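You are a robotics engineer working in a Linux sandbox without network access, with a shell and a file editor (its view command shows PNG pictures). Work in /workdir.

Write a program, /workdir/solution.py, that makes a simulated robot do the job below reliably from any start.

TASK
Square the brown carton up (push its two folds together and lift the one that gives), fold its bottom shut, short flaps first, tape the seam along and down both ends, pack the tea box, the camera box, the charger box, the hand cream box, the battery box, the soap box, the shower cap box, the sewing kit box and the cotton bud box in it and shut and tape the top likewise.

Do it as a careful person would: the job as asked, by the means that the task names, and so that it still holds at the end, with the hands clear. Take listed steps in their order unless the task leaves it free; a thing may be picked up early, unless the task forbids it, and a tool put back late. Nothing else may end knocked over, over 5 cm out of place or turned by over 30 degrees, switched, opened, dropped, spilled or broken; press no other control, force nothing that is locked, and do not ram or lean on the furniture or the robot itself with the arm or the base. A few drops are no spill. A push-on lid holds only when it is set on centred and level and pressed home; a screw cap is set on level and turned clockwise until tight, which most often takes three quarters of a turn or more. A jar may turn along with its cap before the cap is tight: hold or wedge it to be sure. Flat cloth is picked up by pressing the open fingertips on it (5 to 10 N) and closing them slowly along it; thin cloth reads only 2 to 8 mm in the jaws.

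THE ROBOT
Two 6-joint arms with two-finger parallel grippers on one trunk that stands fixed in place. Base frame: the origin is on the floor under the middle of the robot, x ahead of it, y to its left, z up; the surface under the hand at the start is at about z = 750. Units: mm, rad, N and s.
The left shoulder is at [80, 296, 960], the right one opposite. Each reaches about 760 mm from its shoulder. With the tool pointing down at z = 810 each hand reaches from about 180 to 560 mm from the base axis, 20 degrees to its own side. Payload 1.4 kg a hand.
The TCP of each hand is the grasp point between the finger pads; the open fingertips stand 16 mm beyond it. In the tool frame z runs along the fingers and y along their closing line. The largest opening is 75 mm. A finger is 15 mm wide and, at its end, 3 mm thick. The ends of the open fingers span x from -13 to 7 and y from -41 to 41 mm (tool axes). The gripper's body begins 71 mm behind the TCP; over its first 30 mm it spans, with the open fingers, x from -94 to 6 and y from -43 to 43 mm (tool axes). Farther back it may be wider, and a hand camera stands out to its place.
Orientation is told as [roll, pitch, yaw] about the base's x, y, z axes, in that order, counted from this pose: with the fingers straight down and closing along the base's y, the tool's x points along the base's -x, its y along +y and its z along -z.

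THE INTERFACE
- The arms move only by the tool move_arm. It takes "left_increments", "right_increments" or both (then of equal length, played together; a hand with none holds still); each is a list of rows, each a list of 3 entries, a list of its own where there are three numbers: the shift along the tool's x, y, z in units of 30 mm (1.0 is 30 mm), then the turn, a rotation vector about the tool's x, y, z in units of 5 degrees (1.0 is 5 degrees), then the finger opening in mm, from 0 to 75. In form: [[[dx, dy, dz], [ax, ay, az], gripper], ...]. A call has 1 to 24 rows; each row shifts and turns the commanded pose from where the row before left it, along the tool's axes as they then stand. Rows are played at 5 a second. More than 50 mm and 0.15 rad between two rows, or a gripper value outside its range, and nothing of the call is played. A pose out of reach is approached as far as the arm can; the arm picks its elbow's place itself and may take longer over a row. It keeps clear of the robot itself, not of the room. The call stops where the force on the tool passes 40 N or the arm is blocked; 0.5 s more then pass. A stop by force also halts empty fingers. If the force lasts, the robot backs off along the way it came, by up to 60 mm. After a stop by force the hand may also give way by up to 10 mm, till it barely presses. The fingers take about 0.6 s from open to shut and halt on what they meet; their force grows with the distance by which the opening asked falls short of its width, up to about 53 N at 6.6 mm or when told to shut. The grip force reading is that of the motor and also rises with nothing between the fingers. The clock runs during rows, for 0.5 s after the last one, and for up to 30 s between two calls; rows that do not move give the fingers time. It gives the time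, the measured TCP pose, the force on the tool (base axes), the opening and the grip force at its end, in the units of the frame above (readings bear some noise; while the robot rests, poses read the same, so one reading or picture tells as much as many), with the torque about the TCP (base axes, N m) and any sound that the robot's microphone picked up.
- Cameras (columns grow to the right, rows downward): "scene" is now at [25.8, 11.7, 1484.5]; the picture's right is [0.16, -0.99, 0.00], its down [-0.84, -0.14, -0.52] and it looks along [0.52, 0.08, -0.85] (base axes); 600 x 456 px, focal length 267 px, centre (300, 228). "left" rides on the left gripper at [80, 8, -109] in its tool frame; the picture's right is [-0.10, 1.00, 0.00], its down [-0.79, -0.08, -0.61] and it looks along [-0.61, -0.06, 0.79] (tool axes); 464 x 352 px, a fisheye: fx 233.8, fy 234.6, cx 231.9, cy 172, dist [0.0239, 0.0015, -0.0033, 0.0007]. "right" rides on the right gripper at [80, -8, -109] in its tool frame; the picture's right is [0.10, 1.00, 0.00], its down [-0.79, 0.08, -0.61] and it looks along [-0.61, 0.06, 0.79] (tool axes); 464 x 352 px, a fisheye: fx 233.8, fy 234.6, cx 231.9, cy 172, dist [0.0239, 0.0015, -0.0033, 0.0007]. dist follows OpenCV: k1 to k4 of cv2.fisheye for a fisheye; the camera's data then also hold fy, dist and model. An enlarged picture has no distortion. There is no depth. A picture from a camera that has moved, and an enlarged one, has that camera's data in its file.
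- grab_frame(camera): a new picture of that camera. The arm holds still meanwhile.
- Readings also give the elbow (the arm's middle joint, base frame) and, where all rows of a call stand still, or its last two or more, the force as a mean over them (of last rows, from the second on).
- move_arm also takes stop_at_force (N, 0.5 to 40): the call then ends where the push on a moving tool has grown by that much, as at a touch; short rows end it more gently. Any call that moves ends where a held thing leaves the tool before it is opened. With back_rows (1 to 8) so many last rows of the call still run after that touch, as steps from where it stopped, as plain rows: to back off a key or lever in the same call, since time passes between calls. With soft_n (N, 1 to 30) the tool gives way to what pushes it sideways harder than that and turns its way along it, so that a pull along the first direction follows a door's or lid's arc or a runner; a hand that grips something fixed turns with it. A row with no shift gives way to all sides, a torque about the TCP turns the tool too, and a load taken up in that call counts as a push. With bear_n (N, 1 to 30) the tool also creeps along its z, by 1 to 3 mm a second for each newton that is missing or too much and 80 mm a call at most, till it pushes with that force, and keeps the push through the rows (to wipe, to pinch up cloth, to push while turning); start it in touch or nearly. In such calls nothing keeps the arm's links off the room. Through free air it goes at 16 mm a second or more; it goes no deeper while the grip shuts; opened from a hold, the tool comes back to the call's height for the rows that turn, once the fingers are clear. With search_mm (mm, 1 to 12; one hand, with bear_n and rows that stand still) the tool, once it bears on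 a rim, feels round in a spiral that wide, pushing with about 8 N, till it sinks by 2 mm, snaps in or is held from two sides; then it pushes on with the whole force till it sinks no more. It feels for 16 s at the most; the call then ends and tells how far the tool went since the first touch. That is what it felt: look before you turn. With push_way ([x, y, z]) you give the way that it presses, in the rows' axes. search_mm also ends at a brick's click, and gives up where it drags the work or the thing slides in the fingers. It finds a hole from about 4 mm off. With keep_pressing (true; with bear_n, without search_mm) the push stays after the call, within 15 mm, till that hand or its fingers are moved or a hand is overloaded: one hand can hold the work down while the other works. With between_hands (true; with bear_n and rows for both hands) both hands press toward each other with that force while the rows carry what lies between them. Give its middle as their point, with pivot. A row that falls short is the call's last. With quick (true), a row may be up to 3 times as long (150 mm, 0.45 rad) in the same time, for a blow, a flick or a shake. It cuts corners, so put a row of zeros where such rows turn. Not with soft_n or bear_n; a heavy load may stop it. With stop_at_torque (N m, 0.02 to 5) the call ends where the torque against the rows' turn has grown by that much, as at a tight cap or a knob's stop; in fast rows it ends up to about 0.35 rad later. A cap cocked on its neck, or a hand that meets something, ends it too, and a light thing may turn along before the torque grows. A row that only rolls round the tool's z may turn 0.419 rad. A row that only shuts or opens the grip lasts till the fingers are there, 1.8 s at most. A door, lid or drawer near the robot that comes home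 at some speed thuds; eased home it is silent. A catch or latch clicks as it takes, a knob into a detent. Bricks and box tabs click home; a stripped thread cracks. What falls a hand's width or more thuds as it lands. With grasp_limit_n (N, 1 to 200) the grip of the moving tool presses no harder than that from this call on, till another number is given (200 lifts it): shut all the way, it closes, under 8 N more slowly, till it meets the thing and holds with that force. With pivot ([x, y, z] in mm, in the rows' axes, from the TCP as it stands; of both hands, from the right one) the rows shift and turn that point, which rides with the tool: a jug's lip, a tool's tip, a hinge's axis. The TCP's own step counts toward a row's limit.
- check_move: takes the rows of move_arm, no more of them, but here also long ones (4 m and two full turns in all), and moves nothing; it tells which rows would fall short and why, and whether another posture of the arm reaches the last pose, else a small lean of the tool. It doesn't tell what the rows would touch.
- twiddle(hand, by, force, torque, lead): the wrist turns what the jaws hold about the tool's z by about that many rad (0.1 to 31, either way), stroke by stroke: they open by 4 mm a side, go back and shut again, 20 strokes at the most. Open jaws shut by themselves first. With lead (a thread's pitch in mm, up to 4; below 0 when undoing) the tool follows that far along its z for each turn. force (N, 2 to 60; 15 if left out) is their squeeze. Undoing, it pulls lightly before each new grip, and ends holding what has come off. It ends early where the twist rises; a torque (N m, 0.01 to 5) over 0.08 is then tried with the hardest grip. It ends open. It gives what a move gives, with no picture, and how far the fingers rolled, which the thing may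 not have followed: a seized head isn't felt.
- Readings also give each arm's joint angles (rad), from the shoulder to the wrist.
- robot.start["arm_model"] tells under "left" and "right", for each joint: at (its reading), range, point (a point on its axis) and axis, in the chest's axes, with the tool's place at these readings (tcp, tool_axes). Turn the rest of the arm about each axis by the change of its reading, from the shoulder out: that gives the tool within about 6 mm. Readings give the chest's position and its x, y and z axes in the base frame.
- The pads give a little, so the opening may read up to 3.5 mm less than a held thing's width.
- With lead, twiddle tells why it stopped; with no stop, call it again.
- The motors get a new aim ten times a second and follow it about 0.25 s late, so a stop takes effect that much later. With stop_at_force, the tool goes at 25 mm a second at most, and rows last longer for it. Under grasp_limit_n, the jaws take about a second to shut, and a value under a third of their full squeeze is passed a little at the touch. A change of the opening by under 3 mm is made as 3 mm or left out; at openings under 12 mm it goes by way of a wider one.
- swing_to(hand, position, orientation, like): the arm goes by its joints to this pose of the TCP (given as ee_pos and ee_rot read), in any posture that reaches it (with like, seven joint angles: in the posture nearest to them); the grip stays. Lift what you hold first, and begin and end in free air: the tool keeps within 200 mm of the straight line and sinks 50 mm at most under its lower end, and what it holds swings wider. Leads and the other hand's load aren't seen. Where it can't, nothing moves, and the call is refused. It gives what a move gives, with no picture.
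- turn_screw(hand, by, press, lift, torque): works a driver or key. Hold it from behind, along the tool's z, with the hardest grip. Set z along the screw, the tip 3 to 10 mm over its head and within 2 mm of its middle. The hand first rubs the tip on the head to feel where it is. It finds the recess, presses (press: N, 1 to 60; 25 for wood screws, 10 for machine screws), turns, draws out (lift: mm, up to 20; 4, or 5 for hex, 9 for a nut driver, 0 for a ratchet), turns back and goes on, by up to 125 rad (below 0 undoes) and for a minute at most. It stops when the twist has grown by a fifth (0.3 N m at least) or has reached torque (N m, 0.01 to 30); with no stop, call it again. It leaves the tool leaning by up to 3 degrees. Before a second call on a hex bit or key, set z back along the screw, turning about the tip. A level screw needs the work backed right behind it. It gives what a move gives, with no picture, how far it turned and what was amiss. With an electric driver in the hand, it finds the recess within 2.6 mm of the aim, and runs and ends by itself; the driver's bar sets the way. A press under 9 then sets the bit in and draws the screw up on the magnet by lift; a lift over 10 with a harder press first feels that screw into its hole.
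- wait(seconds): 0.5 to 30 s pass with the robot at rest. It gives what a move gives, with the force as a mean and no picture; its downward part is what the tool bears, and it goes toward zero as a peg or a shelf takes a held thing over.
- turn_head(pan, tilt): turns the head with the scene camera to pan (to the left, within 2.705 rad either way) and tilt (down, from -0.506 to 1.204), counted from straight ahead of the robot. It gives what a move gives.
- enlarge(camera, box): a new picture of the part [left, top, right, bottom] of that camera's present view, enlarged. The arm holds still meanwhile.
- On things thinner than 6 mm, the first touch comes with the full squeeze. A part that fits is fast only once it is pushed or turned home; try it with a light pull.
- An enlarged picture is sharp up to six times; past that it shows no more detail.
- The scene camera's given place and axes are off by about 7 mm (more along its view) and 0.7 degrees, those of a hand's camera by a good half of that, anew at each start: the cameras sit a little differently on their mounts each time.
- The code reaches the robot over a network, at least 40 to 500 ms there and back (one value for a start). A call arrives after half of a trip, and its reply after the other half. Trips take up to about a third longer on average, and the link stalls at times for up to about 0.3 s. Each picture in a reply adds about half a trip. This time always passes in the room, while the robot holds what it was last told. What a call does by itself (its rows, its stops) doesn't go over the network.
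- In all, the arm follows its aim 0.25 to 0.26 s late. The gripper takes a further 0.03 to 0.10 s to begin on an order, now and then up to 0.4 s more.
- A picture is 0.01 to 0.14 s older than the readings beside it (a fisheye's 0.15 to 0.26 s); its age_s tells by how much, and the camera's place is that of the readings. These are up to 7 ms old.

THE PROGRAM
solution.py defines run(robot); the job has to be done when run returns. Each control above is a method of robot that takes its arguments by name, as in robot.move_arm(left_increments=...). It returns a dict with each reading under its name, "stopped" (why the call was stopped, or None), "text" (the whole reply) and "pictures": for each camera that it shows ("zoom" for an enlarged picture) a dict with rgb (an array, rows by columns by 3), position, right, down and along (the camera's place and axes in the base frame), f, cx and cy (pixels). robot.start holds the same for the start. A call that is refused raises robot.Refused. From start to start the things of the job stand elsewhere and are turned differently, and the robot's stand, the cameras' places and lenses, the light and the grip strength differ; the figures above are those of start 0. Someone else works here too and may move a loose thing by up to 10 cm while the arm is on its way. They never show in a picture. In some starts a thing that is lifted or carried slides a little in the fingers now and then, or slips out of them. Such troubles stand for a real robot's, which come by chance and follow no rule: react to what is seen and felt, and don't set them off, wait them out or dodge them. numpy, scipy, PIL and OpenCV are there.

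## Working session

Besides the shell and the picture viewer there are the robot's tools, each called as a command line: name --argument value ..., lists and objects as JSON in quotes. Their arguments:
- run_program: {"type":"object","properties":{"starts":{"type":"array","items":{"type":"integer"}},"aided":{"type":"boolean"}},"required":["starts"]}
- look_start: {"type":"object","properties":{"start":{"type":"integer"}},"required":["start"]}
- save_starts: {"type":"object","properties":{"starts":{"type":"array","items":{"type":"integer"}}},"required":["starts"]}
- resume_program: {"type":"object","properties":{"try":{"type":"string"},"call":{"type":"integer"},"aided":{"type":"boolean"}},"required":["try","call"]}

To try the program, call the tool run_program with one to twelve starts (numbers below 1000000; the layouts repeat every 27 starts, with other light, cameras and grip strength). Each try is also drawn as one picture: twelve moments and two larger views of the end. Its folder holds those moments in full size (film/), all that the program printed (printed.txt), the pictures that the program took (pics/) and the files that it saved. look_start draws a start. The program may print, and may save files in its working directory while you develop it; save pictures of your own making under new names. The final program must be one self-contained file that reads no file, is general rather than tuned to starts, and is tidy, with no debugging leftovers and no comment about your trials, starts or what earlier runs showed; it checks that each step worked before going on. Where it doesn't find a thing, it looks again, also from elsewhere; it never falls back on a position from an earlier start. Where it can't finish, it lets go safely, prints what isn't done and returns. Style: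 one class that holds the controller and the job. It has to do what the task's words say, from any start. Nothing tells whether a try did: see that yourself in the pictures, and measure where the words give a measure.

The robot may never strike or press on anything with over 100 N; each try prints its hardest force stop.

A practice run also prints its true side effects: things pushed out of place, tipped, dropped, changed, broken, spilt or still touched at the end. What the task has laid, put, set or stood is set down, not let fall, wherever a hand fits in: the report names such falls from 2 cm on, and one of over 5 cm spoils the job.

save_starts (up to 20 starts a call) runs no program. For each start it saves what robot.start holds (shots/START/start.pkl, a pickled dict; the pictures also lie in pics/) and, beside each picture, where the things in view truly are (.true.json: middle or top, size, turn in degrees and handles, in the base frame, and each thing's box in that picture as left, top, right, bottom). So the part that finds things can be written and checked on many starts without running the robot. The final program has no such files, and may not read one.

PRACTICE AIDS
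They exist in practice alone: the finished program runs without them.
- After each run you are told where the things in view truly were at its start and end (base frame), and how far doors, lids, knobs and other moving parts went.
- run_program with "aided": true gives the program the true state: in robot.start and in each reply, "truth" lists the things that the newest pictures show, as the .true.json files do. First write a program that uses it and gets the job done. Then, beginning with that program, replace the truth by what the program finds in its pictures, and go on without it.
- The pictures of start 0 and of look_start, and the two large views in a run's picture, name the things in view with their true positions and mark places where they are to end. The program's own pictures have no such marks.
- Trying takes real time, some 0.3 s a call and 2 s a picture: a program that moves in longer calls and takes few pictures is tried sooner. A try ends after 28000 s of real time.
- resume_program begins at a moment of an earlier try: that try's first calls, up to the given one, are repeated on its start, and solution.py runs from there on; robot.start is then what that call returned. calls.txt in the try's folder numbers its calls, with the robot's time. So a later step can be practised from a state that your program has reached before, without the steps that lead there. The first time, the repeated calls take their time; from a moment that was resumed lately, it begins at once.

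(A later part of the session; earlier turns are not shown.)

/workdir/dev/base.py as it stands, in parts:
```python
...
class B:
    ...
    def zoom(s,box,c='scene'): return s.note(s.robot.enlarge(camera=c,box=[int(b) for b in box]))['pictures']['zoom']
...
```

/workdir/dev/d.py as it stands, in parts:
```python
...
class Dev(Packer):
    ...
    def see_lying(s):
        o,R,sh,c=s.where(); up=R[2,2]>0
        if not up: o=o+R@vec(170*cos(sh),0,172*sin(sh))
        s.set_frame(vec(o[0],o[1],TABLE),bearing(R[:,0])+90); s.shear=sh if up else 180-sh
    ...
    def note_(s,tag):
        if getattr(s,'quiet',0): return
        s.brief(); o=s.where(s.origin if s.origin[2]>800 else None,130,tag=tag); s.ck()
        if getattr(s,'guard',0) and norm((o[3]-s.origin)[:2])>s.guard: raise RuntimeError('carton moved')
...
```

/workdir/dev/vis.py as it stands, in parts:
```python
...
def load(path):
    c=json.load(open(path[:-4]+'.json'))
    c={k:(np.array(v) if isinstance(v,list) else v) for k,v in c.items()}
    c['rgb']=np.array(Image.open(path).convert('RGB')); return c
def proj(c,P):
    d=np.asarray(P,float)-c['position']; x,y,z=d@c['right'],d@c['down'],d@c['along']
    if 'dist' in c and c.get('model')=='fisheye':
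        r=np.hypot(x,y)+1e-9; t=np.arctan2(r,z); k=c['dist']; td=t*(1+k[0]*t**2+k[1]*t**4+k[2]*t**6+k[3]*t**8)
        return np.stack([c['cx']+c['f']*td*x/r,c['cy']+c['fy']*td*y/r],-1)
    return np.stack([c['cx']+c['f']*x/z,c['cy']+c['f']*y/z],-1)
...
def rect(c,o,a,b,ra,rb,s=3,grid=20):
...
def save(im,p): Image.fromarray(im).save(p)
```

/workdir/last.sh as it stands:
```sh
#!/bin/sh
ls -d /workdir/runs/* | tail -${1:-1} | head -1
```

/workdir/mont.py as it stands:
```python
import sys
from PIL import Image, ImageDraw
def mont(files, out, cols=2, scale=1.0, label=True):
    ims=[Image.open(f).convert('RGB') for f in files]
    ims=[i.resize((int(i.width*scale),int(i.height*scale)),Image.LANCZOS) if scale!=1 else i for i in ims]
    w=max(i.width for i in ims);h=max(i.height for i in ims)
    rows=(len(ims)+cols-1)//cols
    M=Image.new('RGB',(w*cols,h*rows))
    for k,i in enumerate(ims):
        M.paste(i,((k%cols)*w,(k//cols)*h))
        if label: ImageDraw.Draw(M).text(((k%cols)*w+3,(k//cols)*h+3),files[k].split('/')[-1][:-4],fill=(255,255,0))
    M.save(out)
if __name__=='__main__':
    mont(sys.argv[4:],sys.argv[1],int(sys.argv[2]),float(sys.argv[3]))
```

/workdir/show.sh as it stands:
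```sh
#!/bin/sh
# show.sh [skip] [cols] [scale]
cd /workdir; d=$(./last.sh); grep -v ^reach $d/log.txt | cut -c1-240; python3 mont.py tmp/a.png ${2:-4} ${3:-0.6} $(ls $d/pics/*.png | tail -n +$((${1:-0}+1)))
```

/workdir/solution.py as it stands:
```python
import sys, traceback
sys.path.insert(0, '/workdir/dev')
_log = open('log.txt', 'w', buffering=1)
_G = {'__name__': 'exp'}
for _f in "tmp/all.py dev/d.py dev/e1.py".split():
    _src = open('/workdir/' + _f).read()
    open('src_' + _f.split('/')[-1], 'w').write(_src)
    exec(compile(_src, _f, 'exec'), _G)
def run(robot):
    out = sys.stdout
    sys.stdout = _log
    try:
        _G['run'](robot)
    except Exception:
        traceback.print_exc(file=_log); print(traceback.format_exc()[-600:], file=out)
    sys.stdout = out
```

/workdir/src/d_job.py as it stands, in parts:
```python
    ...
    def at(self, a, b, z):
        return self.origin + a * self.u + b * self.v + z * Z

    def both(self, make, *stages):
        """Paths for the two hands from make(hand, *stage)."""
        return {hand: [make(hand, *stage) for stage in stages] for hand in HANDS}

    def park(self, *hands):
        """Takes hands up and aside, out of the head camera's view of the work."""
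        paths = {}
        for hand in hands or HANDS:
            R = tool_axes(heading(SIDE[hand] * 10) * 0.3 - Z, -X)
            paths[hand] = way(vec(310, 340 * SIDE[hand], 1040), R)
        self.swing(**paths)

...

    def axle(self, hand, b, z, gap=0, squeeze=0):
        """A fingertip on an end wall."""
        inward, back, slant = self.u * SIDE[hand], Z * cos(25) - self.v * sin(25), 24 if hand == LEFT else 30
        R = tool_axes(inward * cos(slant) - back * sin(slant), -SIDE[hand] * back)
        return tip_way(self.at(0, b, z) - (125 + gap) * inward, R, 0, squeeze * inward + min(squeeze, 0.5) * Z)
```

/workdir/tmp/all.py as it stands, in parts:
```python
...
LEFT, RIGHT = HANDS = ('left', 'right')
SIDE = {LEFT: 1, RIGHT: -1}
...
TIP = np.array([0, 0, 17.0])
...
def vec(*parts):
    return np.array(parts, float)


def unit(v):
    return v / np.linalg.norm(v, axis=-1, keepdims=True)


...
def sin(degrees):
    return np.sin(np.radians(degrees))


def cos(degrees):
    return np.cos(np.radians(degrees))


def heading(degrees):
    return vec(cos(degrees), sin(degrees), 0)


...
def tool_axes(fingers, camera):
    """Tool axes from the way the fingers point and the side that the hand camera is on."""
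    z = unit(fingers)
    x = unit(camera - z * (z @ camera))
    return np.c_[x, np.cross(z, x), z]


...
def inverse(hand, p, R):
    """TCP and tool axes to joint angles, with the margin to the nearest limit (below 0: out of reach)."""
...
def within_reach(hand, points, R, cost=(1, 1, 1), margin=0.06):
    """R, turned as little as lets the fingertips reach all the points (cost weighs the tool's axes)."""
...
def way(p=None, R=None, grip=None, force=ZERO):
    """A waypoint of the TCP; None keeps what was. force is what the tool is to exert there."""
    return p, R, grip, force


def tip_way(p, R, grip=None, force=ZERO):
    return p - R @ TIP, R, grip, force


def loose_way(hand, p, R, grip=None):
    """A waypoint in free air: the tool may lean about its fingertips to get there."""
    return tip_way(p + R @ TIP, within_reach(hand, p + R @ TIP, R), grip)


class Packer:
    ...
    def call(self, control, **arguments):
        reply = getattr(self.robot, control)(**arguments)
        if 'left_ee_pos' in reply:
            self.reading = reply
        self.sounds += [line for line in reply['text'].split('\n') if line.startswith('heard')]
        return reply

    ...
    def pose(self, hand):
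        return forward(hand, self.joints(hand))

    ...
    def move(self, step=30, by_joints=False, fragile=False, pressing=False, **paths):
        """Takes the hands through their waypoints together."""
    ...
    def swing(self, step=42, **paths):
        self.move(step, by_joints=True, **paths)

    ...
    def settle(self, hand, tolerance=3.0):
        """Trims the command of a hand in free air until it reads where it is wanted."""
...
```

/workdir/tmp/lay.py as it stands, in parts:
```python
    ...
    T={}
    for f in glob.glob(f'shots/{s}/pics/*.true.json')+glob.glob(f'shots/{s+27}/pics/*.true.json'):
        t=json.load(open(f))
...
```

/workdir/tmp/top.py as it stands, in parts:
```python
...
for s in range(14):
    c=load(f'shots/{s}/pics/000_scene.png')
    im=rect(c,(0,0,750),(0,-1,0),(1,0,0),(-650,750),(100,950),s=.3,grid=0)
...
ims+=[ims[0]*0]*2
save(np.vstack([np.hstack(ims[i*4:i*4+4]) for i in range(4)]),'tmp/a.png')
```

```bash
cd /workdir && cat > tmp/s2.py <<'EOF'
exec(open('tmp/all.py').read())
np.set_printoptions(precision=0,suppress=True,linewidth=200)
u=-Y; v=X; h=LEFT
for sl in (12,16):
  print('slant',sl)
  for z in (1020,980,940,900,850,810):
    row=[]
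    for x in (280,320,360,400,440,480,520,560):
      ok=[]
      for pit in range(-60,220,5):
        d=v*cos(pit)-Z*sin(pit); R=tool_axes(u*cos(sl)+d*sin(sl),d)
        q,m=inverse(h,vec(x,122,z)-R@TIP,R)
        if m>.05: ok.append(pit)
      row.append('%4d..%3d'%(ok[0],ok[-1]) if ok else '    -    ')
    print(z,*row)
EOF
python3 tmp/s2.py
```

```text
slant 12
1020   15..120   -5..115   -5..115   -5..110  -10..105  -10..100  -15.. 90  -20.. 85
980   25..130   10..125    5..120    0..115    0..110   -5..105  -10..100  -15.. 90
940   40..140   25..135   10..130   10..125    5..115    0..110   -5..105  -10.. 95
900   50..150   30..140   20..135   15..130   10..120    5..115    0..105   -5..100
850   55..155   35..150   30..140   25..135   20..130   15..120    5..110    0..100
810   50..160   45..155   35..145   30..140   25..130   15..125   10..115    5..100
slant 16
1020   15..120    5..115   -5..110   -5..110  -10..105  -10..100  -15.. 90  -20.. 85
980   30..130   15..125    5..120    0..115    0..110   -5..105  -10.. 95  -15.. 90
940   40..140   30..135   15..125   10..120    5..115    0..110   -5..100  -10.. 95
900   50..145   35..140   20..135   15..125   15..120   10..115    5..105   -5.. 95
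850   60..155   35..150   30..140   25..135   20..125   15..120   10..110    0..100
810   60..160   45..150   40..145   30..135   25..130   20..120   10..115    5..100
```

```bash
cd /workdir
python3 - <<'EOF'
import re
s=open('/workdir/src/d_job.py').read()
i=s.index('    def axle(')
s=s[:i]+'''    def axle(self, hand, centre, yaw, pitch, gap=0, squeeze=0):
        """A fingertip on an end wall, the hand slanting off the wall's normal toward pitch."""
        inward, slant = heading(yaw - 90) * SIDE[hand], heading(yaw) * cos(pitch) - Z * sin(pitch)
        R = tool_axes(inward * cos(15) + slant * sin(15), slant)
        return tip_way(centre - (124 + gap) * inward, R, 0, squeeze * inward)

    def lay_down(self, to_centre):
        """Takes the carton between two fingertips and lays it on its back, its open end toward the robot."""
        start, yaw = self.at(0, -30, -62), self.yaw
        end = to_centre + vec(-15, 0, 118)
        top = (start + end) / 2 + 65 * Z
        self.swing(**{hand: loose_way(hand, *self.axle(hand, start + 60 * Z, yaw, 25, 70)[:3]) for hand in HANDS})
        self.move(**self.both(self.axle, (start, yaw, 25, 25)))
        for hand in HANDS:
            self.settle(hand)
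        self.move(8, **self.both(self.axle, (start, yaw, 25), (start, yaw, 25, 0, 16)))
        self.note_('squeezed')
        self.move(10, **self.both(self.axle, (start + 30 * Z, yaw, 30, 0, 16), (top, 0, 60, 0, 16)))
        self.note_('half')
        self.move(10, **self.both(self.axle, (end + 45 * Z, 0, 95, 0, 16), (end + 20 * Z, 0, 113, 0, 16)))
        self.note_('turned')
        self.move(10, **self.both(self.axle, (end - 5 * Z, 0, 113, 0, 16), (end - 5 * Z, 0, 113), (end, 0, 110, 25),
                                  (end + 90 * Z, 0, 90, 60)))
'''
open('/workdir/src/d_job.py','w').write(s)
EOF
cat > dev/e1.py <<'EOF'
def run(robot):
    s=Dev(robot,resume=(82,170)); self=s
    s.origin=s.origin
    s.lay_down(vec(480,0,750)); s.park(); s.see_lying(); s.ck()
EOF
python3 dry.py | tail
```

```text
  lean loose_way 616 left [-6.  6.  0.]
  tight lay_down 626 left -0.0 [470.6 201.1 960.7] [  -7.   40.   74.   88.   17. -115.]
  tight lay_down 626 right -0.0 [ 470.6 -201.1  960.7] [  -7.   40.   74.   88.   17. -115.]
  tight swing 212 left 0.01 [459.5 206.6 963. ] [  -7.   38.   75.   87.   20. -110.]
  tight swing 212 right 0.01 [ 459.5 -206.6  963. ] [  -7.   38.   75.   87.   20. -110.]
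dry ok
```

```bash
cd /workdir && sed -i 's/(end + 90 \* Z, 0, 90, 60)/(end + 90 * Z, 0, 75, 60)/' src/d_job.py && python3 dry.py | tail -5
```

```text
  lean loose_way 616 left [-6.  6.  0.]
  tight lay_down 626 left 0.0 [463.1 200.4 962. ] [  -7.   32.   88.   74.   15. -118.]
  tight lay_down 626 right 0.0 [ 463.1 -200.4  962. ] [  -7.   32.   88.   74.   15. -118.]
dry ok
```

resume_program --try "082_start1" --call 170 --aided true

```text
start 1: the program ran to its end; ended at 305 s after 8 calls; force stops 0; side effects: post carton right is still touched; post carton left is still touched; picture: runs/083_start1/film.png
truly, at the start (base frame, mm): brown carton middle [470.0, -60.0, 752.0], turned -90.0 degrees; tea box middle [409.0, 318.0, 773.0], turned -147.0 degrees; brown carton inside top [425.0, -60.0, 838.0], turned -90.0 degrees; camera box middle [517.0, 304.0, 772.0], turned 94.0 degrees; charger box middle [616.0, 211.0, 767.0], turned -134.0 degrees; hand cream box middle [540.0, 130.0, 768.0], turned -87.0 degrees; battery box middle [711.0, -104.0, 764.0], turned -3.0 degrees; soap box middle [449.0, 214.0, 762.0], turned 11.0 degrees; shower cap box middle [713.0, 95.0, 762.0], turned -14.0 degrees; sewing kit box middle [340.0, 221.0, 760.0], turned 140.0 degrees; cotton bud box middle [660.0, -239.0, 761.0], turned 65.0 degrees; blue tape gun middle [488.0, -461.0, 779.0], turned 2.0 degrees; brown carton back bottom flap middle [376.0, -230.0, 762.0], turned to 0.0 degrees (shut 90.0, open 0.0); brown carton left bottom flap middle [380.0, -25.0, 759.0], turned to 0.0 degrees (shut 90.0, open 0.0); brown carton left wall middle [470.0, -25.0, 759.0], turned to 2.0 degrees (shut 90.0, open 0.0); brown carton front bottom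 flap middle [376.0, -60.0, 752.0], turned to 0.0 degrees (shut 90.0, open 0.0)
truly, at the end (base frame, mm): brown carton middle [386.0, -5.0, 974.0], turned -87.0 degrees; tea box middle [409.0, 318.0, 773.0], turned -147.0 degrees; brown carton inside top [481.0, 3.0, 956.0], turned -87.0 degrees; camera box middle [517.0, 304.0, 772.0], turned 94.0 degrees; charger box middle [616.0, 211.0, 767.0], turned -134.0 degrees; hand cream box middle [542.0, 161.0, 768.0], turned -91.0 degrees; battery box middle [711.0, -104.0, 764.0], turned -3.0 degrees; soap box middle [449.0, 214.0, 762.0], turned 11.0 degrees; shower cap box middle [713.0, 95.0, 762.0], turned -14.0 degrees; sewing kit box middle [340.0, 221.0, 760.0], turned 140.0 degrees; cotton bud box middle [660.0, -239.0, 761.0], turned 65.0 degrees; brown carton left wall middle [447.0, 123.0, 931.0], turned to 88.1 degrees (shut 90.0, open 0.0); brown carton right wall middle [461.0, -120.0, 909.0], turned to 88.1 degrees (shut 90.0, open 0.0); brown carton right top flap middle [405.0, -117.0, 839.0], turned to -0.0 degrees (shut 90.0, open 0.0); brown carton left bottom flap middle [477.0, 78.0, 965.0], turned to 90.0 degrees (shut 90.0, open 0.0); brown carton left top flap middle [391.0, 126.0, 861.0], turned to 0.0 degrees (shut 90.0, open 0.0)
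truly, parts that move: brown carton back bottom flap turns from 90 (shut) to 0 (open) degrees: 0 at the start, 0 to 90.3 on the way, 90.3 at the end; brown carton left bottom flap turns from 90 (shut) to 0 (open) degrees: 0 at the start, 0 to 90 on the way, 90 at the end; brown carton left wall turns from 90 (shut) to 0 (open) degrees: 2 at the start, 2 to 88.1 on the way, 88.1 at the end; brown carton front bottom flap turns from 90 (shut) to 0 (open) degrees: 0 at the start, 0 to 90.2 on the way, 90.2 at the end; brown carton right wall turns from 90 (shut) to 0 (open) degrees: 88.1 at the start, 88.1 to 88.1 on the way, 88.1 at the end; brown carton right bottom flap turns from 90 (shut) to 0 (open) degrees: 90 at the start, 90 to 90 on the way, 90 at the end; brown carton right top flap turns from 90 (shut) to 0 (open) degrees: -0 at the start, -0 to -0 on the way, -0 at the end; brown carton left top flap turns from 90 (shut) to 0 (open) degrees: 0 at the start, 0 to 0 on the way, 0 at the end
Traceback (most recent call last):
  File "solution.py", line 13, in run
    _G['run'](robot)
    ~~~~~~~~~^^^^^^^
  File "dev/e1.py", line 4, in run
  File "tmp/all.py", line 623, in lay_down
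  File "dev/d.py", line 87, in note_
RuntimeError: carton moved
```

```bash
cd /workdir && ./show.sh 0 4 0.6
```

```text
l tip=[-120.  -37.  -63.] err=[ 4. -7. -1.] op=0.0 r tip=[122. -34. -63.] err=[-2. -4. -1.] op=0.0 
  squeezed carton mid=[401.6   6.  886.2] yaw=1 phi=90 roll=0 shear=88 n=7 {'lb': 90, 'rb': 90} []
--ck 176  t 301.8
l tip=[-110.   12.   15.] err=[10. -5. 13.] op=0.0 r tip=[129.  11. -11.] err=[  1.  -5. -13.] op=0.0 
  half carton mid=[453.2   1.4 920.9] yaw=3 phi=128 roll=-5 shear=88 n=7 {'lb': 90} []
--ck 178  t 304.8
Traceback (most recent call last):
  File "solution.py", line 13, in run
    _G['run'](robot)
    ~~~~~~~~~^^^^^^^
  File "dev/e1.py", line 4, in run
  File "tmp/all.py", line 623, in lay_down
  File "dev/d.py", line 87, in note_
RuntimeError: carton moved
```

```bash
cd /workdir && sed -i 's/, 0, 16)/, 0, 12)/g' src/d_job.py && sed -i 's/s.origin=s.origin/s.guard=0/' dev/e1.py && python3 dry.py | tail -1
```

```text
dry ok
```

resume_program --try "082_start1" --call 170 --aided true

```text
start 1: the program ran to its end; ended at 318 s after 13 calls; force stops 0; side effects: none; picture: runs/084_start1/film.png
truly, at the start (base frame, mm): brown carton middle [470.0, -60.0, 752.0], turned -90.0 degrees; tea box middle [409.0, 318.0, 773.0], turned -147.0 degrees; brown carton inside top [425.0, -60.0, 838.0], turned -90.0 degrees; camera box middle [517.0, 304.0, 772.0], turned 94.0 degrees; charger box middle [616.0, 211.0, 767.0], turned -134.0 degrees; hand cream box middle [540.0, 130.0, 768.0], turned -87.0 degrees; battery box middle [711.0, -104.0, 764.0], turned -3.0 degrees; soap box middle [449.0, 214.0, 762.0], turned 11.0 degrees; shower cap box middle [713.0, 95.0, 762.0], turned -14.0 degrees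; sewing kit box middle [340.0, 221.0, 760.0], turned 140.0 degrees; cotton bud box middle [660.0, -239.0, 761.0], turned 65.0 degrees; blue tape gun middle [488.0, -461.0, 779.0], turned 2.0 degrees; brown carton back bottom flap middle [376.0, -230.0, 762.0], turned to 0.0 degrees (shut 90.0, open 0.0); brown carton left bottom flap middle [380.0, -25.0, 759.0], turned to 0.0 degrees (shut 90.0, open 0.0); brown carton left wall middle [470.0, -25.0, 759.0], turned to 2.0 degrees (shut 90.0, open 0.0); brown carton front bottom flap middle [376.0, -60.0, 752.0], turned to 0.0 degrees (shut 90.0, open 0.0)
truly, at the end (base frame, mm): brown carton middle [468.0, 1.0, 925.0], turned -92.0 degrees; tea box middle [409.0, 318.0, 773.0], turned -147.0 degrees; camera box middle [517.0, 304.0, 772.0], turned 94.0 degrees; charger box middle [616.0, 211.0, 767.0], turned -134.0 degrees; hand cream box middle [542.0, 161.0, 768.0], turned -91.0 degrees; battery box middle [711.0, -104.0, 764.0], turned -3.0 degrees; soap box middle [449.0, 214.0, 762.0], turned 11.0 degrees; shower cap box middle [713.0, 95.0, 762.0], turned -14.0 degrees; sewing kit box middle [340.0, 221.0, 760.0], turned 140.0 degrees; cotton bud box middle [660.0, -239.0, 761.0], turned 65.0 degrees; brown carton right top flap middle [374.0, -121.0, 839.0], turned to -0.0 degrees (shut 90.0, open 0.0); brown carton left top flap middle [381.0, 123.0, 838.0], turned to 0.0 degrees (shut 90.0, open 0.0); brown carton right wall middle [464.0, -123.0, 839.0], turned to 88.1 degrees (shut 90.0, open 0.0); brown carton left wall middle [471.0, 121.0, 838.0], turned to 88.1 degrees (shut 90.0, open 0.0); brown carton front top flap middle [374.0, 4.0, 925.0], turned to 0.6 degrees (shut 90.0, open 0.0);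 blue tape gun middle [474.0, -539.0, 779.0], turned 30.0 degrees
truly, parts that move: brown carton back bottom flap turns from 90 (shut) to 0 (open) degrees: 0 at the start, 0 to 0 on the way, 0 at the end; brown carton left bottom flap turns from 90 (shut) to 0 (open) degrees: 0 at the start, 0 to 90 on the way, 90 at the end; brown carton left wall turns from 90 (shut) to 0 (open) degrees: 2 at the start, 2 to 88.1 on the way, 88.1 at the end; brown carton front bottom flap turns from 90 (shut) to 0 (open) degrees: 0 at the start, 0 to 0 on the way, 0 at the end; brown carton right wall turns from 90 (shut) to 0 (open) degrees: 88.1 at the start, 88.1 to 88.1 on the way, 88.1 at the end; brown carton right bottom flap turns from 90 (shut) to 0 (open) degrees: 90 at the start, 90 to 90 on the way, 90 at the end; brown carton left top flap turns from 90 (shut) to 0 (open) degrees: 0 at the start, 0 to 0 on the way, 0 at the end; brown carton right top flap turns from 90 (shut) to 0 (open) degrees: -0 at the start, -0 to -0 on the way, -0 at the end
```

```bash
cd /workdir && ./show.sh 0 4 0.6
```

```text
l tip=[-120.  -36.  -62.] err=[ 4. -6. -0.] op=0.0 r tip=[123. -34. -63.] err=[-1. -4. -1.] op=0.0 
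  squeezed carton mid=[402.1   5.9 887. ] yaw=1 phi=90 roll=-0 shear=88 n=7 {'lb': 90, 'rb': 90} []
--ck 176  t 301.6
l tip=[-113.   11.    6.] err=[ 7. -5.  4.] op=0.0 r tip=[129.  13.  -8.] err=[  1.  -3. -10.] op=0.0 
  half carton mid=[448.4   0.9 916.8] yaw=3 phi=134 roll=-1 shear=88 n=7 {'lb': 90, 'rb': 90} []
--ck 178  t 304.7
l tip=[-110.   64.  -41.] err=[6. 1. 3.] op=0.0 r tip=[132.  60. -42.] err=[-0. -2.  3.] op=0.0 
  turned carton mid=[466.   -2.4 843.7] yaw=-1 phi=180 roll=-2 shear=88 n=7 {'lb': 90, 'rb': 90} []
--ck 180  t 308.1
   carton mid=[467.6  -1.3 839.4] yaw=-2 phi=180 roll=0 shear=88 n=6 {} []
--ck 183  t 317.8
```

```bash
cd /workdir && ls shots/1 shots/1/pics && python3 -c "
import json
d=json.load(open('/workdir/shots/1/pics/000_scene.true.json'))
d=d if isinstance(d,list) else d.get('things',d)
for t in d: print(str(t)[:250])
" | grep -v 'flap\|wall'; cat dev/vis.py
```

```text
shots/1:
pics
start.pkl

shots/1/pics:
000_left.json
000_left.png
000_left.true.json
000_right.json
000_right.png
000_right.true.json
000_scene.json
000_scene.png
000_scene.true.json
{'name': 'brown carton', 'centre': [470.0, -60.0, 752.0], 'size': [240.0, 101.0, 4.0], 'yaw': -90.0, 'tilt': 0, 'foot_top_z': [750.0, 753.0]}
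{'name': 'tea box', 'centre': [409.0, 318.0, 773.0], 'size': [66.0, 46.0, 62.0], 'yaw': -147.0, 'tilt': 90, 'foot_top_z': [750.0, 796.0], 'box': [161, 218, 198, 255]}
{'name': 'brown carton inside', 'top': [425.0, -60.0, 838.0], 'size': [228.0, 158.0], 'yaw': -90.0}
{'name': 'camera box', 'centre': [517.0, 304.0, 772.0], 'size': [66.0, 50.0, 45.0], 'yaw': 94.0, 'tilt': 0, 'foot_top_z': [750.0, 795.0], 'box': [179, 190, 207, 215]}
{'name': 'charger box', 'centre': [616.0, 211.0, 767.0], 'size': [64.0, 48.0, 34.0], 'yaw': -134.0, 'tilt': 0, 'foot_top_z': [750.0, 784.0], 'box': [223, 164, 246, 191]}
{'name': 'hand cream box', 'centre': [540.0, 130.0, 768.0], 'size': [68.0, 36.0, 36.0], 'yaw': -87.0, 'tilt': 0, 'foot_top_z': [750.0, 786.0], 'box': [243, 190, 269, 208]}
{'name': 'battery box', 'centre': [711.0, -104.0, 764.0], 'size': [60.0, 45.0, 28.0], 'yaw': -3.0, 'tilt': 0, 'foot_top_z': [750.0, 778.0], 'box': [329, 147, 345, 168]}
{'name': 'soap box', 'centre': [449.0, 214.0, 762.0], 'size': [62.0, 44.0, 24.0], 'yaw': 11.0, 'tilt': 0, 'foot_top_z': [750.0, 774.0], 'box': [214, 214, 232, 239]}
{'name': 'shower cap box', 'centre': [713.0, 95.0, 762.0], 'size': [56.0, 42.0, 24.0], 'yaw': -14.0, 'tilt': 0, 'foot_top_z': [750.0, 774.0], 'box': [264, 145, 283, 166]}
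{'name': 'sewing kit box', 'centre': [340.0, 221.0, 760.0], 'size': [60.0, 40.0, 20.0], 'yaw': 140.0, 'tilt': 0, 'foot_top_z': [750.0, 770.0], 'box': [198, 250, 228, 278]}
{'name': 'cotton bud box', 'centre': [660.0, -239.0, 761.0], 'size': [68.0, 40.0, 22.0], 'yaw': 65.0, 'tilt': 0, 'foot_top_z': [750.0, 772.0], 'box': [368, 161, 395, 182]}
{'name': 'blue tape gun', 'centre': [488.0, -461.0, 779.0], 'size': [307.0, 125.0, 58.0], 'yaw': 2.0, 'tilt': 0, 'foot_top_z': [750.0, 808.0], 'handles': [[395.0, -482.0, 779.0]], 'box': [441, 168, 503, 273]}
import numpy as np, json, cv2
from PIL import Image
def load(path):
    c=json.load(open(path[:-4]+'.json'))
    c={k:(np.array(v) if isinstance(v,list) else v) for k,v in c.items()}
    c['rgb']=np.array(Image.open(path).convert('RGB')); return c
def proj(c,P):
    d=np.asarray(P,float)-c['position']; x,y,z=d@c['right'],d@c['down'],d@c['along']
    if 'dist' in c and c.get('model')=='fisheye':
        r=np.hypot(x,y)+1e-9; t=np.arctan2(r,z); k=c['dist']; td=t*(1+k[0]*t**2+k[1]*t**4+k[2]*t**6+k[3]*t**8)
        return np.stack([c['cx']+c['f']*td*x/r,c['cy']+c['fy']*td*y/r],-1)
    return np.stack([c['cx']+c['f']*x/z,c['cy']+c['f']*y/z],-1)
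def ray(c,uv):
    uv=np.asarray(uv,float); x=(uv[...,0]-c['cx'])/c['f']; y=(uv[...,1]-c['cy'])/c.get('fy',c['f']); z=np.ones_like(x)
    if c.get('model')=='fisheye':
        td=np.hypot(x,y)+1e-9; t=td.copy(); k=c['dist']
        for _ in range(8): t=td/(1+k[0]*t**2+k[1]*t**4+k[2]*t**6+k[3]*t**8)
        x,y,z=x/td*np.sin(t),y/td*np.sin(t),np.cos(t)
    d=x[...,None]*c['right']+y[...,None]*c['down']+z[...,None]*c['along']
    return d/np.linalg.norm(d,axis=-1,keepdims=True)
def hit(c,uv,z):
    d=ray(c,uv); return c['position']+d*((z-c['position'][2])/d[...,2])[...,None]
def rect(c,o,a,b,ra,rb,s=3,grid=20):
    A=np.arange(ra[0],ra[1],1/s); B=np.arange(rb[1],rb[0],-1/s)
    P=np.asarray(o)+A[None,:,None]*np.asarray(a)+B[:,None,None]*np.asarray(b)
    uv=(proj(c,P)-.5).astype(np.float32)
    im=cv2.remap(c['rgb'],uv[...,0],uv[...,1],cv2.INTER_CUBIC)
    if grid:
        ov=im.copy()
        for g in range(int(np.ceil(ra[0]/grid))*grid,int(ra[1]),grid):
            x=int((g-ra[0])*s); cv2.line(ov,(x,0),(x,im.shape[0]),(0,255,0),1); cv2.putText(im,str(g),(x+2,12),0,.35,(255,255,255)); cv2.putText(ov,str(g),(x+2,12),0,.35,(255,255,255))
        for g in range(int(np.ceil(rb[0]/grid))*grid,int(rb[1]),grid):
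            y=int((rb[1]-g)*s); cv2.line(ov,(0,y),(im.shape[1],y),(0,255,0),1); cv2.putText(im,str(g),(2,y-2),0,.35,(255,255,255)); cv2.putText(ov,str(g),(2,y-2),0,.35,(255,255,255))
        im=cv2.addWeighted(im,.75,ov,.25,0)
    return im
def save(im,p): Image.fromarray(im).save(p)
```

```bash
cd /workdir && cat > tmp/map.py <<'EOF'
import sys,json,glob; sys.path.insert(0,'dev')
from vis import *
tiles=[]
for s in range(14):
    c=load(f'shots/{s}/pics/000_scene.png'); S=.31
    im=rect(c,[0,0,750],[0,-1,0],[1,0,0],(-700,900),(100,1000),S,0).copy()
    px=lambda x,y:(int((700-y)*S),int((1000-x)*S))
    T={}
    for f in glob.glob(f'shots/{s}/pics/*.true.json'):
        for t in json.load(open(f)): T[t['name']]=t
    for n,t in T.items():
        if 'box' in n: cv2.circle(im,px(*t['centre'][:2]),int(35*S),(255,255,0),1)
    for y in(300,-300):
        for r in(490,700): cv2.circle(im,px(60,y),int(r*S),(0,255,255),1)
    cv2.rectangle(im,px(350,130),px(650,-330),(255,0,0),1)
    cv2.putText(im,str(s),(5,20),0,.7,(255,0,0),2); tiles.append(im)
    print(s,' '.join('%s(%d,%d)'%(n[:3],*t['centre'][:2]) for n,t in T.items() if 'box' in n or 'gun' in n))
tiles.append(0*im)
save(np.vstack([np.hstack(tiles[i:i+3]) for i in range(0,15,3)]),'tmp/a.png')
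EOF
python3 tmp/map.py
```

```text
Traceback (most recent call last):
  File "/workdir/tmp/map.py", line 10, in <module>
    for t in json.load(open(f)): T[t['name']]=t
                                   ~^^^^^^^^
TypeError: string indices must be integers, not 'str'
```

View /workdir/tmp/a.png

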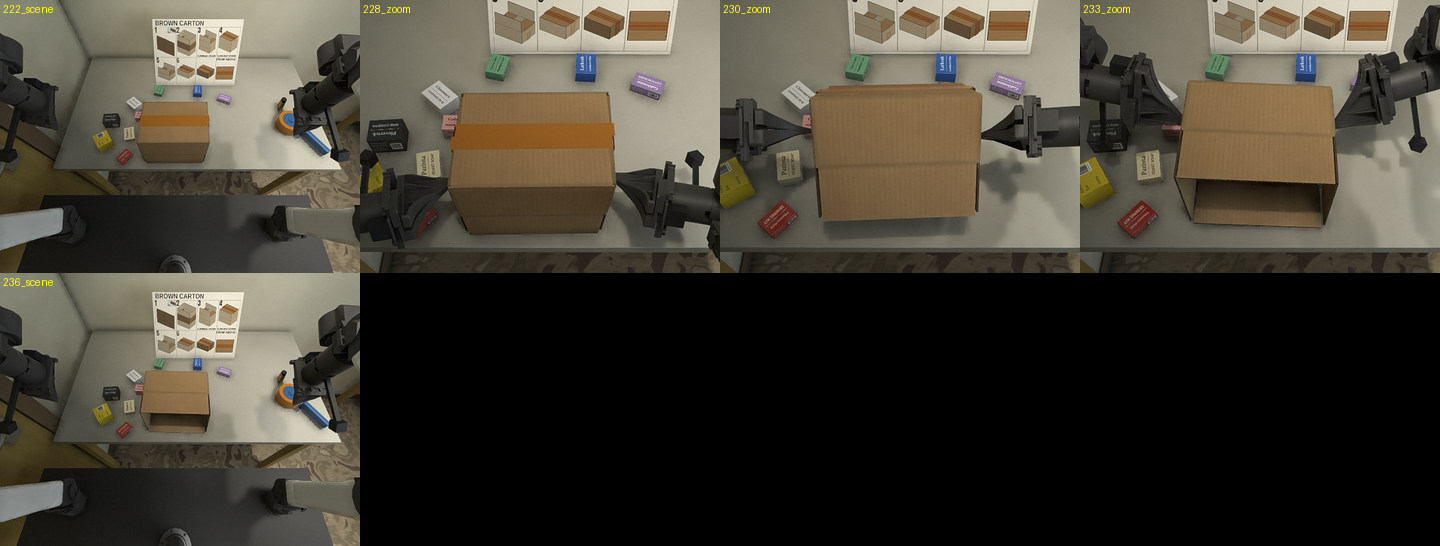

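```bash
cd /workdir && sed -i "s/for t in json.load(open(f)): T/for t in json.load(open(f))['things']: T/" tmp/map.py && python3 tmp/map.py
```

```text
0 tea(364,145) cam(471,197) cha(549,112) han(350,265) bat(645,132) soa(647,230) sho(362,346) sew(495,290) cot(628,-119)
1 tea(409,318) cam(517,304) cha(616,211) han(540,130) bat(711,-104) soa(449,214) sho(713,95) sew(340,221) cot(660,-239) blu(488,-461)
2 tea(472,274) cam(668,70) cha(589,296) han(507,61) bat(697,-161) soa(404,134) sho(693,-30) sew(715,159)
3 tea(506,286) cam(460,153) cha(417,258) han(543,70) bat(681,-39) soa(344,119) sho(693,107) sew(451,62) cot(677,-156)
4 tea(503,205) cam(426,61) cha(469,-40) han(606,-175) bat(466,-313) soa(534,76) sho(559,-244) sew(600,-15) cot(384,-407)
5 tea(450,295) cam(707,6) cha(509,62) han(760,132) bat(719,-132) soa(669,229) sho(549,205) sew(412,80) cot(737,-273)
6 tea(408,186) cam(494,248) cha(591,388) han(679,226) bat(754,67) soa(476,374) sho(659,105) sew(587,192) cot(718,-39)
7 tea(345,465) cam(368,332) cha(317,197) han(516,265) bat(578,1) soa(460,199) sho(604,-104) sew(513,354) cot(579,162)
8 tea(383,261) cam(599,287) cha(672,69) han(494,118) bat(703,-87) soa(487,230) sho(592,174) sew(700,171) cot(648,-209)
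9 tea(588,198) cam(323,307) cha(486,357) han(483,153) bat(618,22) soa(413,247) sho(615,120) sew(577,310) cot(613,-201)
10 tea(403,135) cam(529,211) cha(496,83) han(636,192) bat(759,-95) soa(411,292) sho(617,82) sew(697,114) cot(735,-188)
11 tea(294,290) cam(530,272) cha(417,328) han(410,152) bat(641,-91) soa(292,92) sho(646,127) sew(595,21) cot(624,-186)
12 tea(466,114) cam(637,215) cha(560,106) han(633,0) bat(612,-67) soa(328,126) sho(566,-294) sew(314,276) cot(630,-161)
13 tea(410,145) cam(523,260) cha(503,86) han(716,-38) bat(712,-209) soa(703,85) sho(744,204) sew(611,91) cot(692,-333)
```

View /workdir/tmp/a.png

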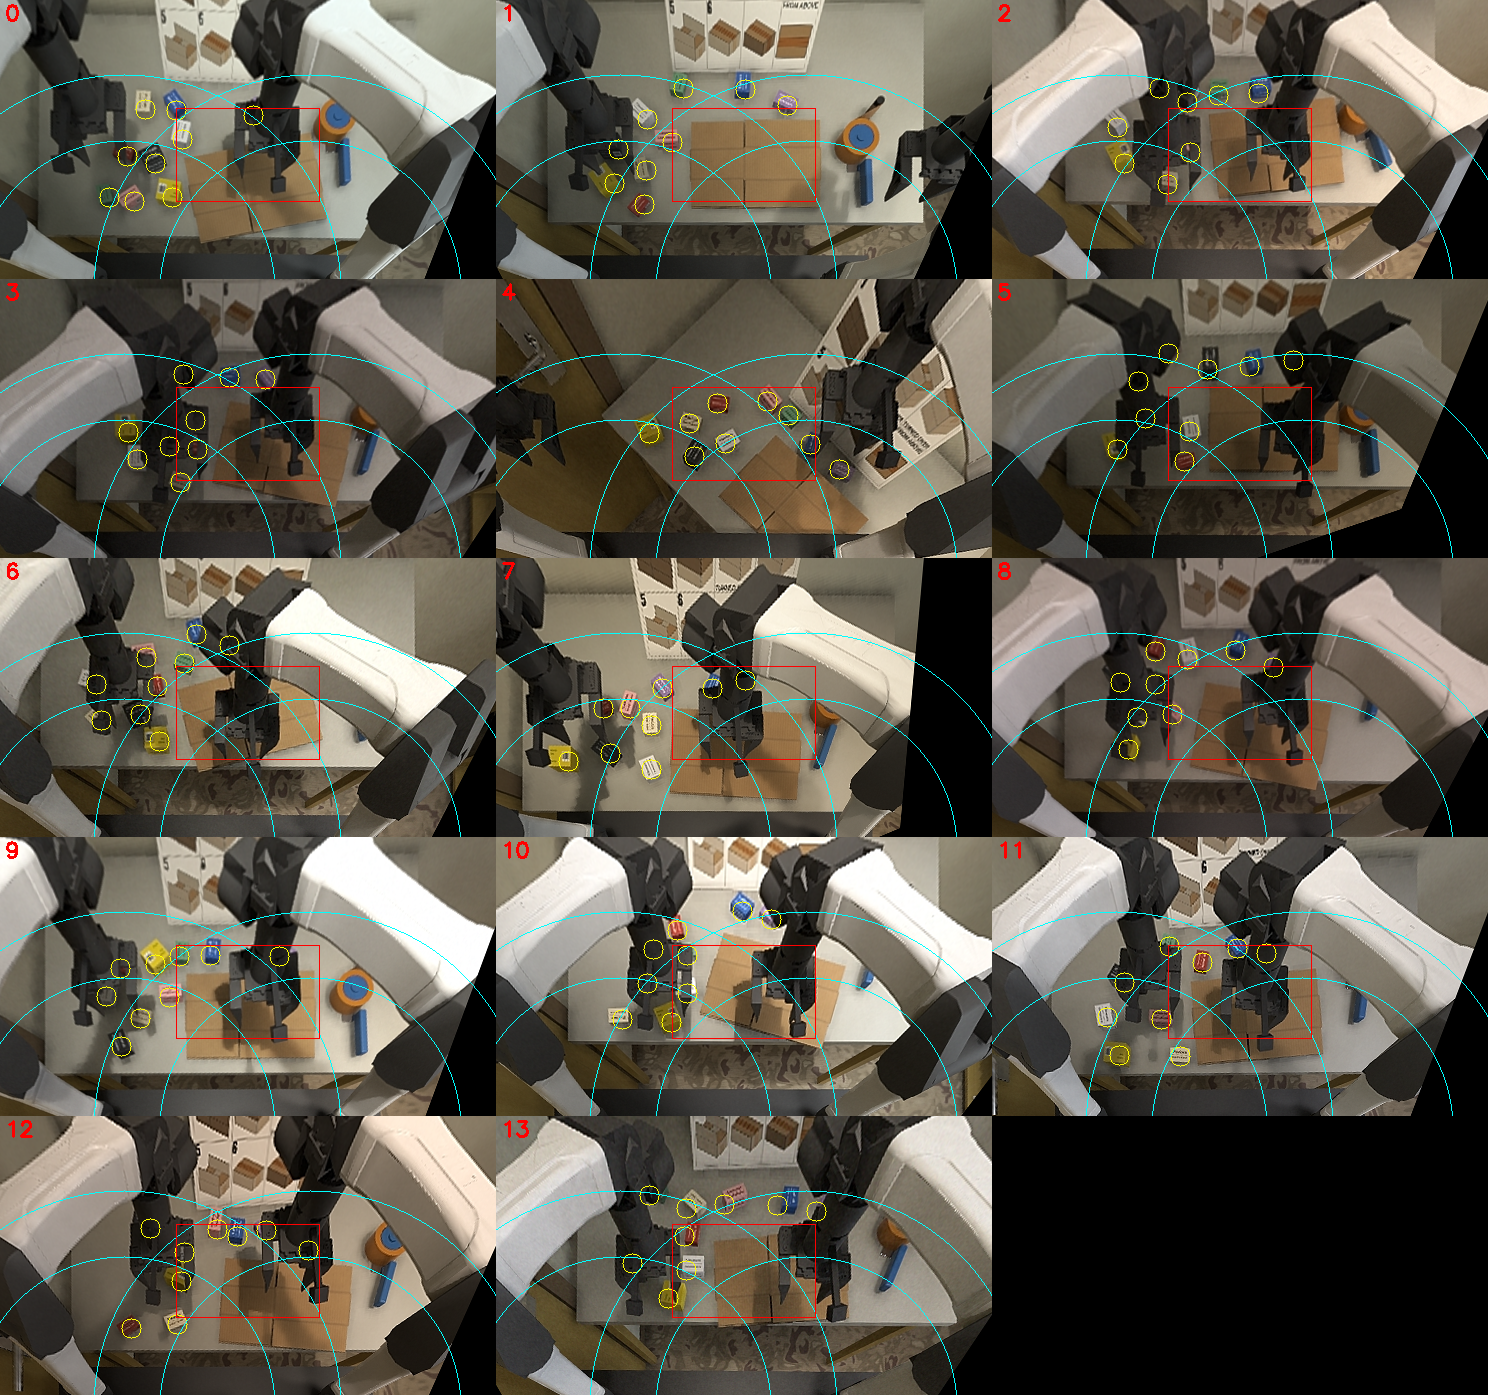

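```bash
cd /workdir && cat > dev/e1.py <<'EOF'
def run(robot):
    s=Dev(robot,resume=(84,183)); self=s
    s.pic(); c=s.cam; from vis import proj
    P=vec(330,-150,1090); d=unit(P-c['position'])
    f=unit(np.cross(d,X)); f=f*np.sign(f[1])
    R=tool_axes(f,d); print(inverse(RIGHT,P,R))
    R=within_reach(RIGHT,P,R)
    s.swing(right=way(P,R,75)); p,R=s.pose(RIGHT)
    u=proj(c,p-70*R[:,2]); w=90
    s.call('enlarge',camera='scene',box=[int(b) for b in(u[0]-w,u[1]-w*.76,u[0]+w,u[1]+w*.76)])
    s.move(right=way(grip=40))
    s.call('enlarge',camera='scene',box=[int(b) for b in(u[0]-w,u[1]-w*.76,u[0]+w,u[1]+w*.76)])
    s.move(right=way(grip=0))
    s.call('enlarge',camera='scene',box=[int(b) for b in(u[0]-w,u[1]-w*.76,u[0]+w,u[1]+w*.76)])
    pickle.dump((p,R),open('pose.pkl','wb')); print(p,R*100,d@R*100)
EOF
python3 dry.py | tail
```

```text
(array([ 0. , -0.1,  1.8,  1.4,  0.4, -2.1]), np.float64(-0.048992939809584524))
  lean run 31 right [6. 0. 6.]
[ 328.  -148.2 1092.4] [[ 51.4 -85.4   8.3]
 [-29.7  -8.6  95.1]
 [-80.5 -51.3 -29.8]] [99.6 -8.7 -0.5]
dry ok
```

resume_program --try "084_start1" --call 183 --aided true

```text
start 1: the program ran to its end; ended at 326 s after 7 calls; force stops 0; side effects: none; picture: runs/085_start1/film.png
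truly, at the start (base frame, mm): brown carton middle [470.0, -60.0, 752.0], turned -90.0 degrees; tea box middle [409.0, 318.0, 773.0], turned -147.0 degrees; brown carton inside top [425.0, -60.0, 838.0], turned -90.0 degrees; camera box middle [517.0, 304.0, 772.0], turned 94.0 degrees; charger box middle [616.0, 211.0, 767.0], turned -134.0 degrees; hand cream box middle [540.0, 130.0, 768.0], turned -87.0 degrees; battery box middle [711.0, -104.0, 764.0], turned -3.0 degrees; soap box middle [449.0, 214.0, 762.0], turned 11.0 degrees; shower cap box middle [713.0, 95.0, 762.0], turned -14.0 degrees; sewing kit box middle [340.0, 221.0, 760.0], turned 140.0 degrees; cotton bud box middle [660.0, -239.0, 761.0], turned 65.0 degrees; blue tape gun middle [488.0, -461.0, 779.0], turned 2.0 degrees; brown carton back bottom flap middle [376.0, -230.0, 762.0], turned to 0.0 degrees (shut 90.0, open 0.0); brown carton left bottom flap middle [380.0, -25.0, 759.0], turned to 0.0 degrees (shut 90.0, open 0.0); brown carton left wall middle [470.0, -25.0, 759.0], turned to 2.0 degrees (shut 90.0, open 0.0); brown carton front bottom flap middle [376.0, -60.0, 752.0], turned to 0.0 degrees (shut 90.0, open 0.0)
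truly, at the end (base frame, mm): brown carton middle [468.0, 1.0, 925.0], turned -92.0 degrees; tea box middle [409.0, 318.0, 773.0], turned -147.0 degrees; camera box middle [517.0, 304.0, 772.0], turned 94.0 degrees; charger box middle [616.0, 211.0, 767.0], turned -134.0 degrees; hand cream box middle [542.0, 161.0, 768.0], turned -91.0 degrees; battery box middle [711.0, -104.0, 764.0], turned -3.0 degrees; soap box middle [449.0, 214.0, 762.0], turned 11.0 degrees; shower cap box middle [713.0, 95.0, 762.0], turned -14.0 degrees; sewing kit box middle [340.0, 221.0, 760.0], turned 140.0 degrees; cotton bud box middle [660.0, -239.0, 761.0], turned 65.0 degrees; brown carton front top flap middle [374.0, 4.0, 925.0], turned to 0.6 degrees (shut 90.0, open 0.0); brown carton right top flap middle [374.0, -121.0, 839.0], turned to -0.0 degrees (shut 90.0, open 0.0); brown carton right wall middle [464.0, -123.0, 839.0], turned to 88.1 degrees (shut 90.0, open 0.0); brown carton left top flap middle [381.0, 123.0, 838.0], turned to 0.0 degrees (shut 90.0, open 0.0); brown carton front bottom flap middle [518.0, 0.0, 882.0], turned to 90.2 degrees (shut 90.0, open 0.0); brown carton left wall middle [471.0, 121.0, 838.0], turned to 88.1 degrees (shut 90.0, open 0.0)
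truly, parts that move: brown carton back bottom flap turns from 90 (shut) to 0 (open) degrees: 0 at the start, 0 to 0 on the way, 0 at the end; brown carton left bottom flap turns from 90 (shut) to 0 (open) degrees: 0 at the start, 0 to 90 on the way, 90 at the end; brown carton left wall turns from 90 (shut) to 0 (open) degrees: 2 at the start, 2 to 88.1 on the way, 88.1 at the end; brown carton front bottom flap turns from 90 (shut) to 0 (open) degrees: 0 at the start, 0 to 90.2 on the way, 90.2 at the end; brown carton right wall turns from 90 (shut) to 0 (open) degrees: 88.1 at the start, 88.1 to 88.1 on the way, 88.1 at the end; brown carton right bottom flap turns from 90 (shut) to 0 (open) degrees: 90 at the start, 90 to 90 on the way, 90 at the end; brown carton left top flap turns from 90 (shut) to 0 (open) degrees: 0 at the start, 0 to 0 on the way, 0 at the end; brown carton right top flap turns from 90 (shut) to 0 (open) degrees: -0 at the start, -0 to -0 on the way, -0 at the end
```

```bash
cd /workdir && cat > tmp/r.py <<'EOF'
import sys,glob,pickle,os; sys.path.insert(0,'dev')
from vis import *
d=os.popen('./last.sh').read().strip(); p,R=pickle.load(open(d+'/pose.pkl','rb'))
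ims=[rect(load(f),p-25*R[:,0],R[:,1],R[:,2],(-90,90),(-140,40),2.6,20) for f in sorted(glob.glob(d+'/pics/*zoom.png'))[-3:]]
ims=[(255*(i/255.)**.6).astype('uint8') for i in ims]
save(np.hstack(ims),'tmp/a.png')
EOF
python3 tmp/r.py
```

```text
(no output)
```

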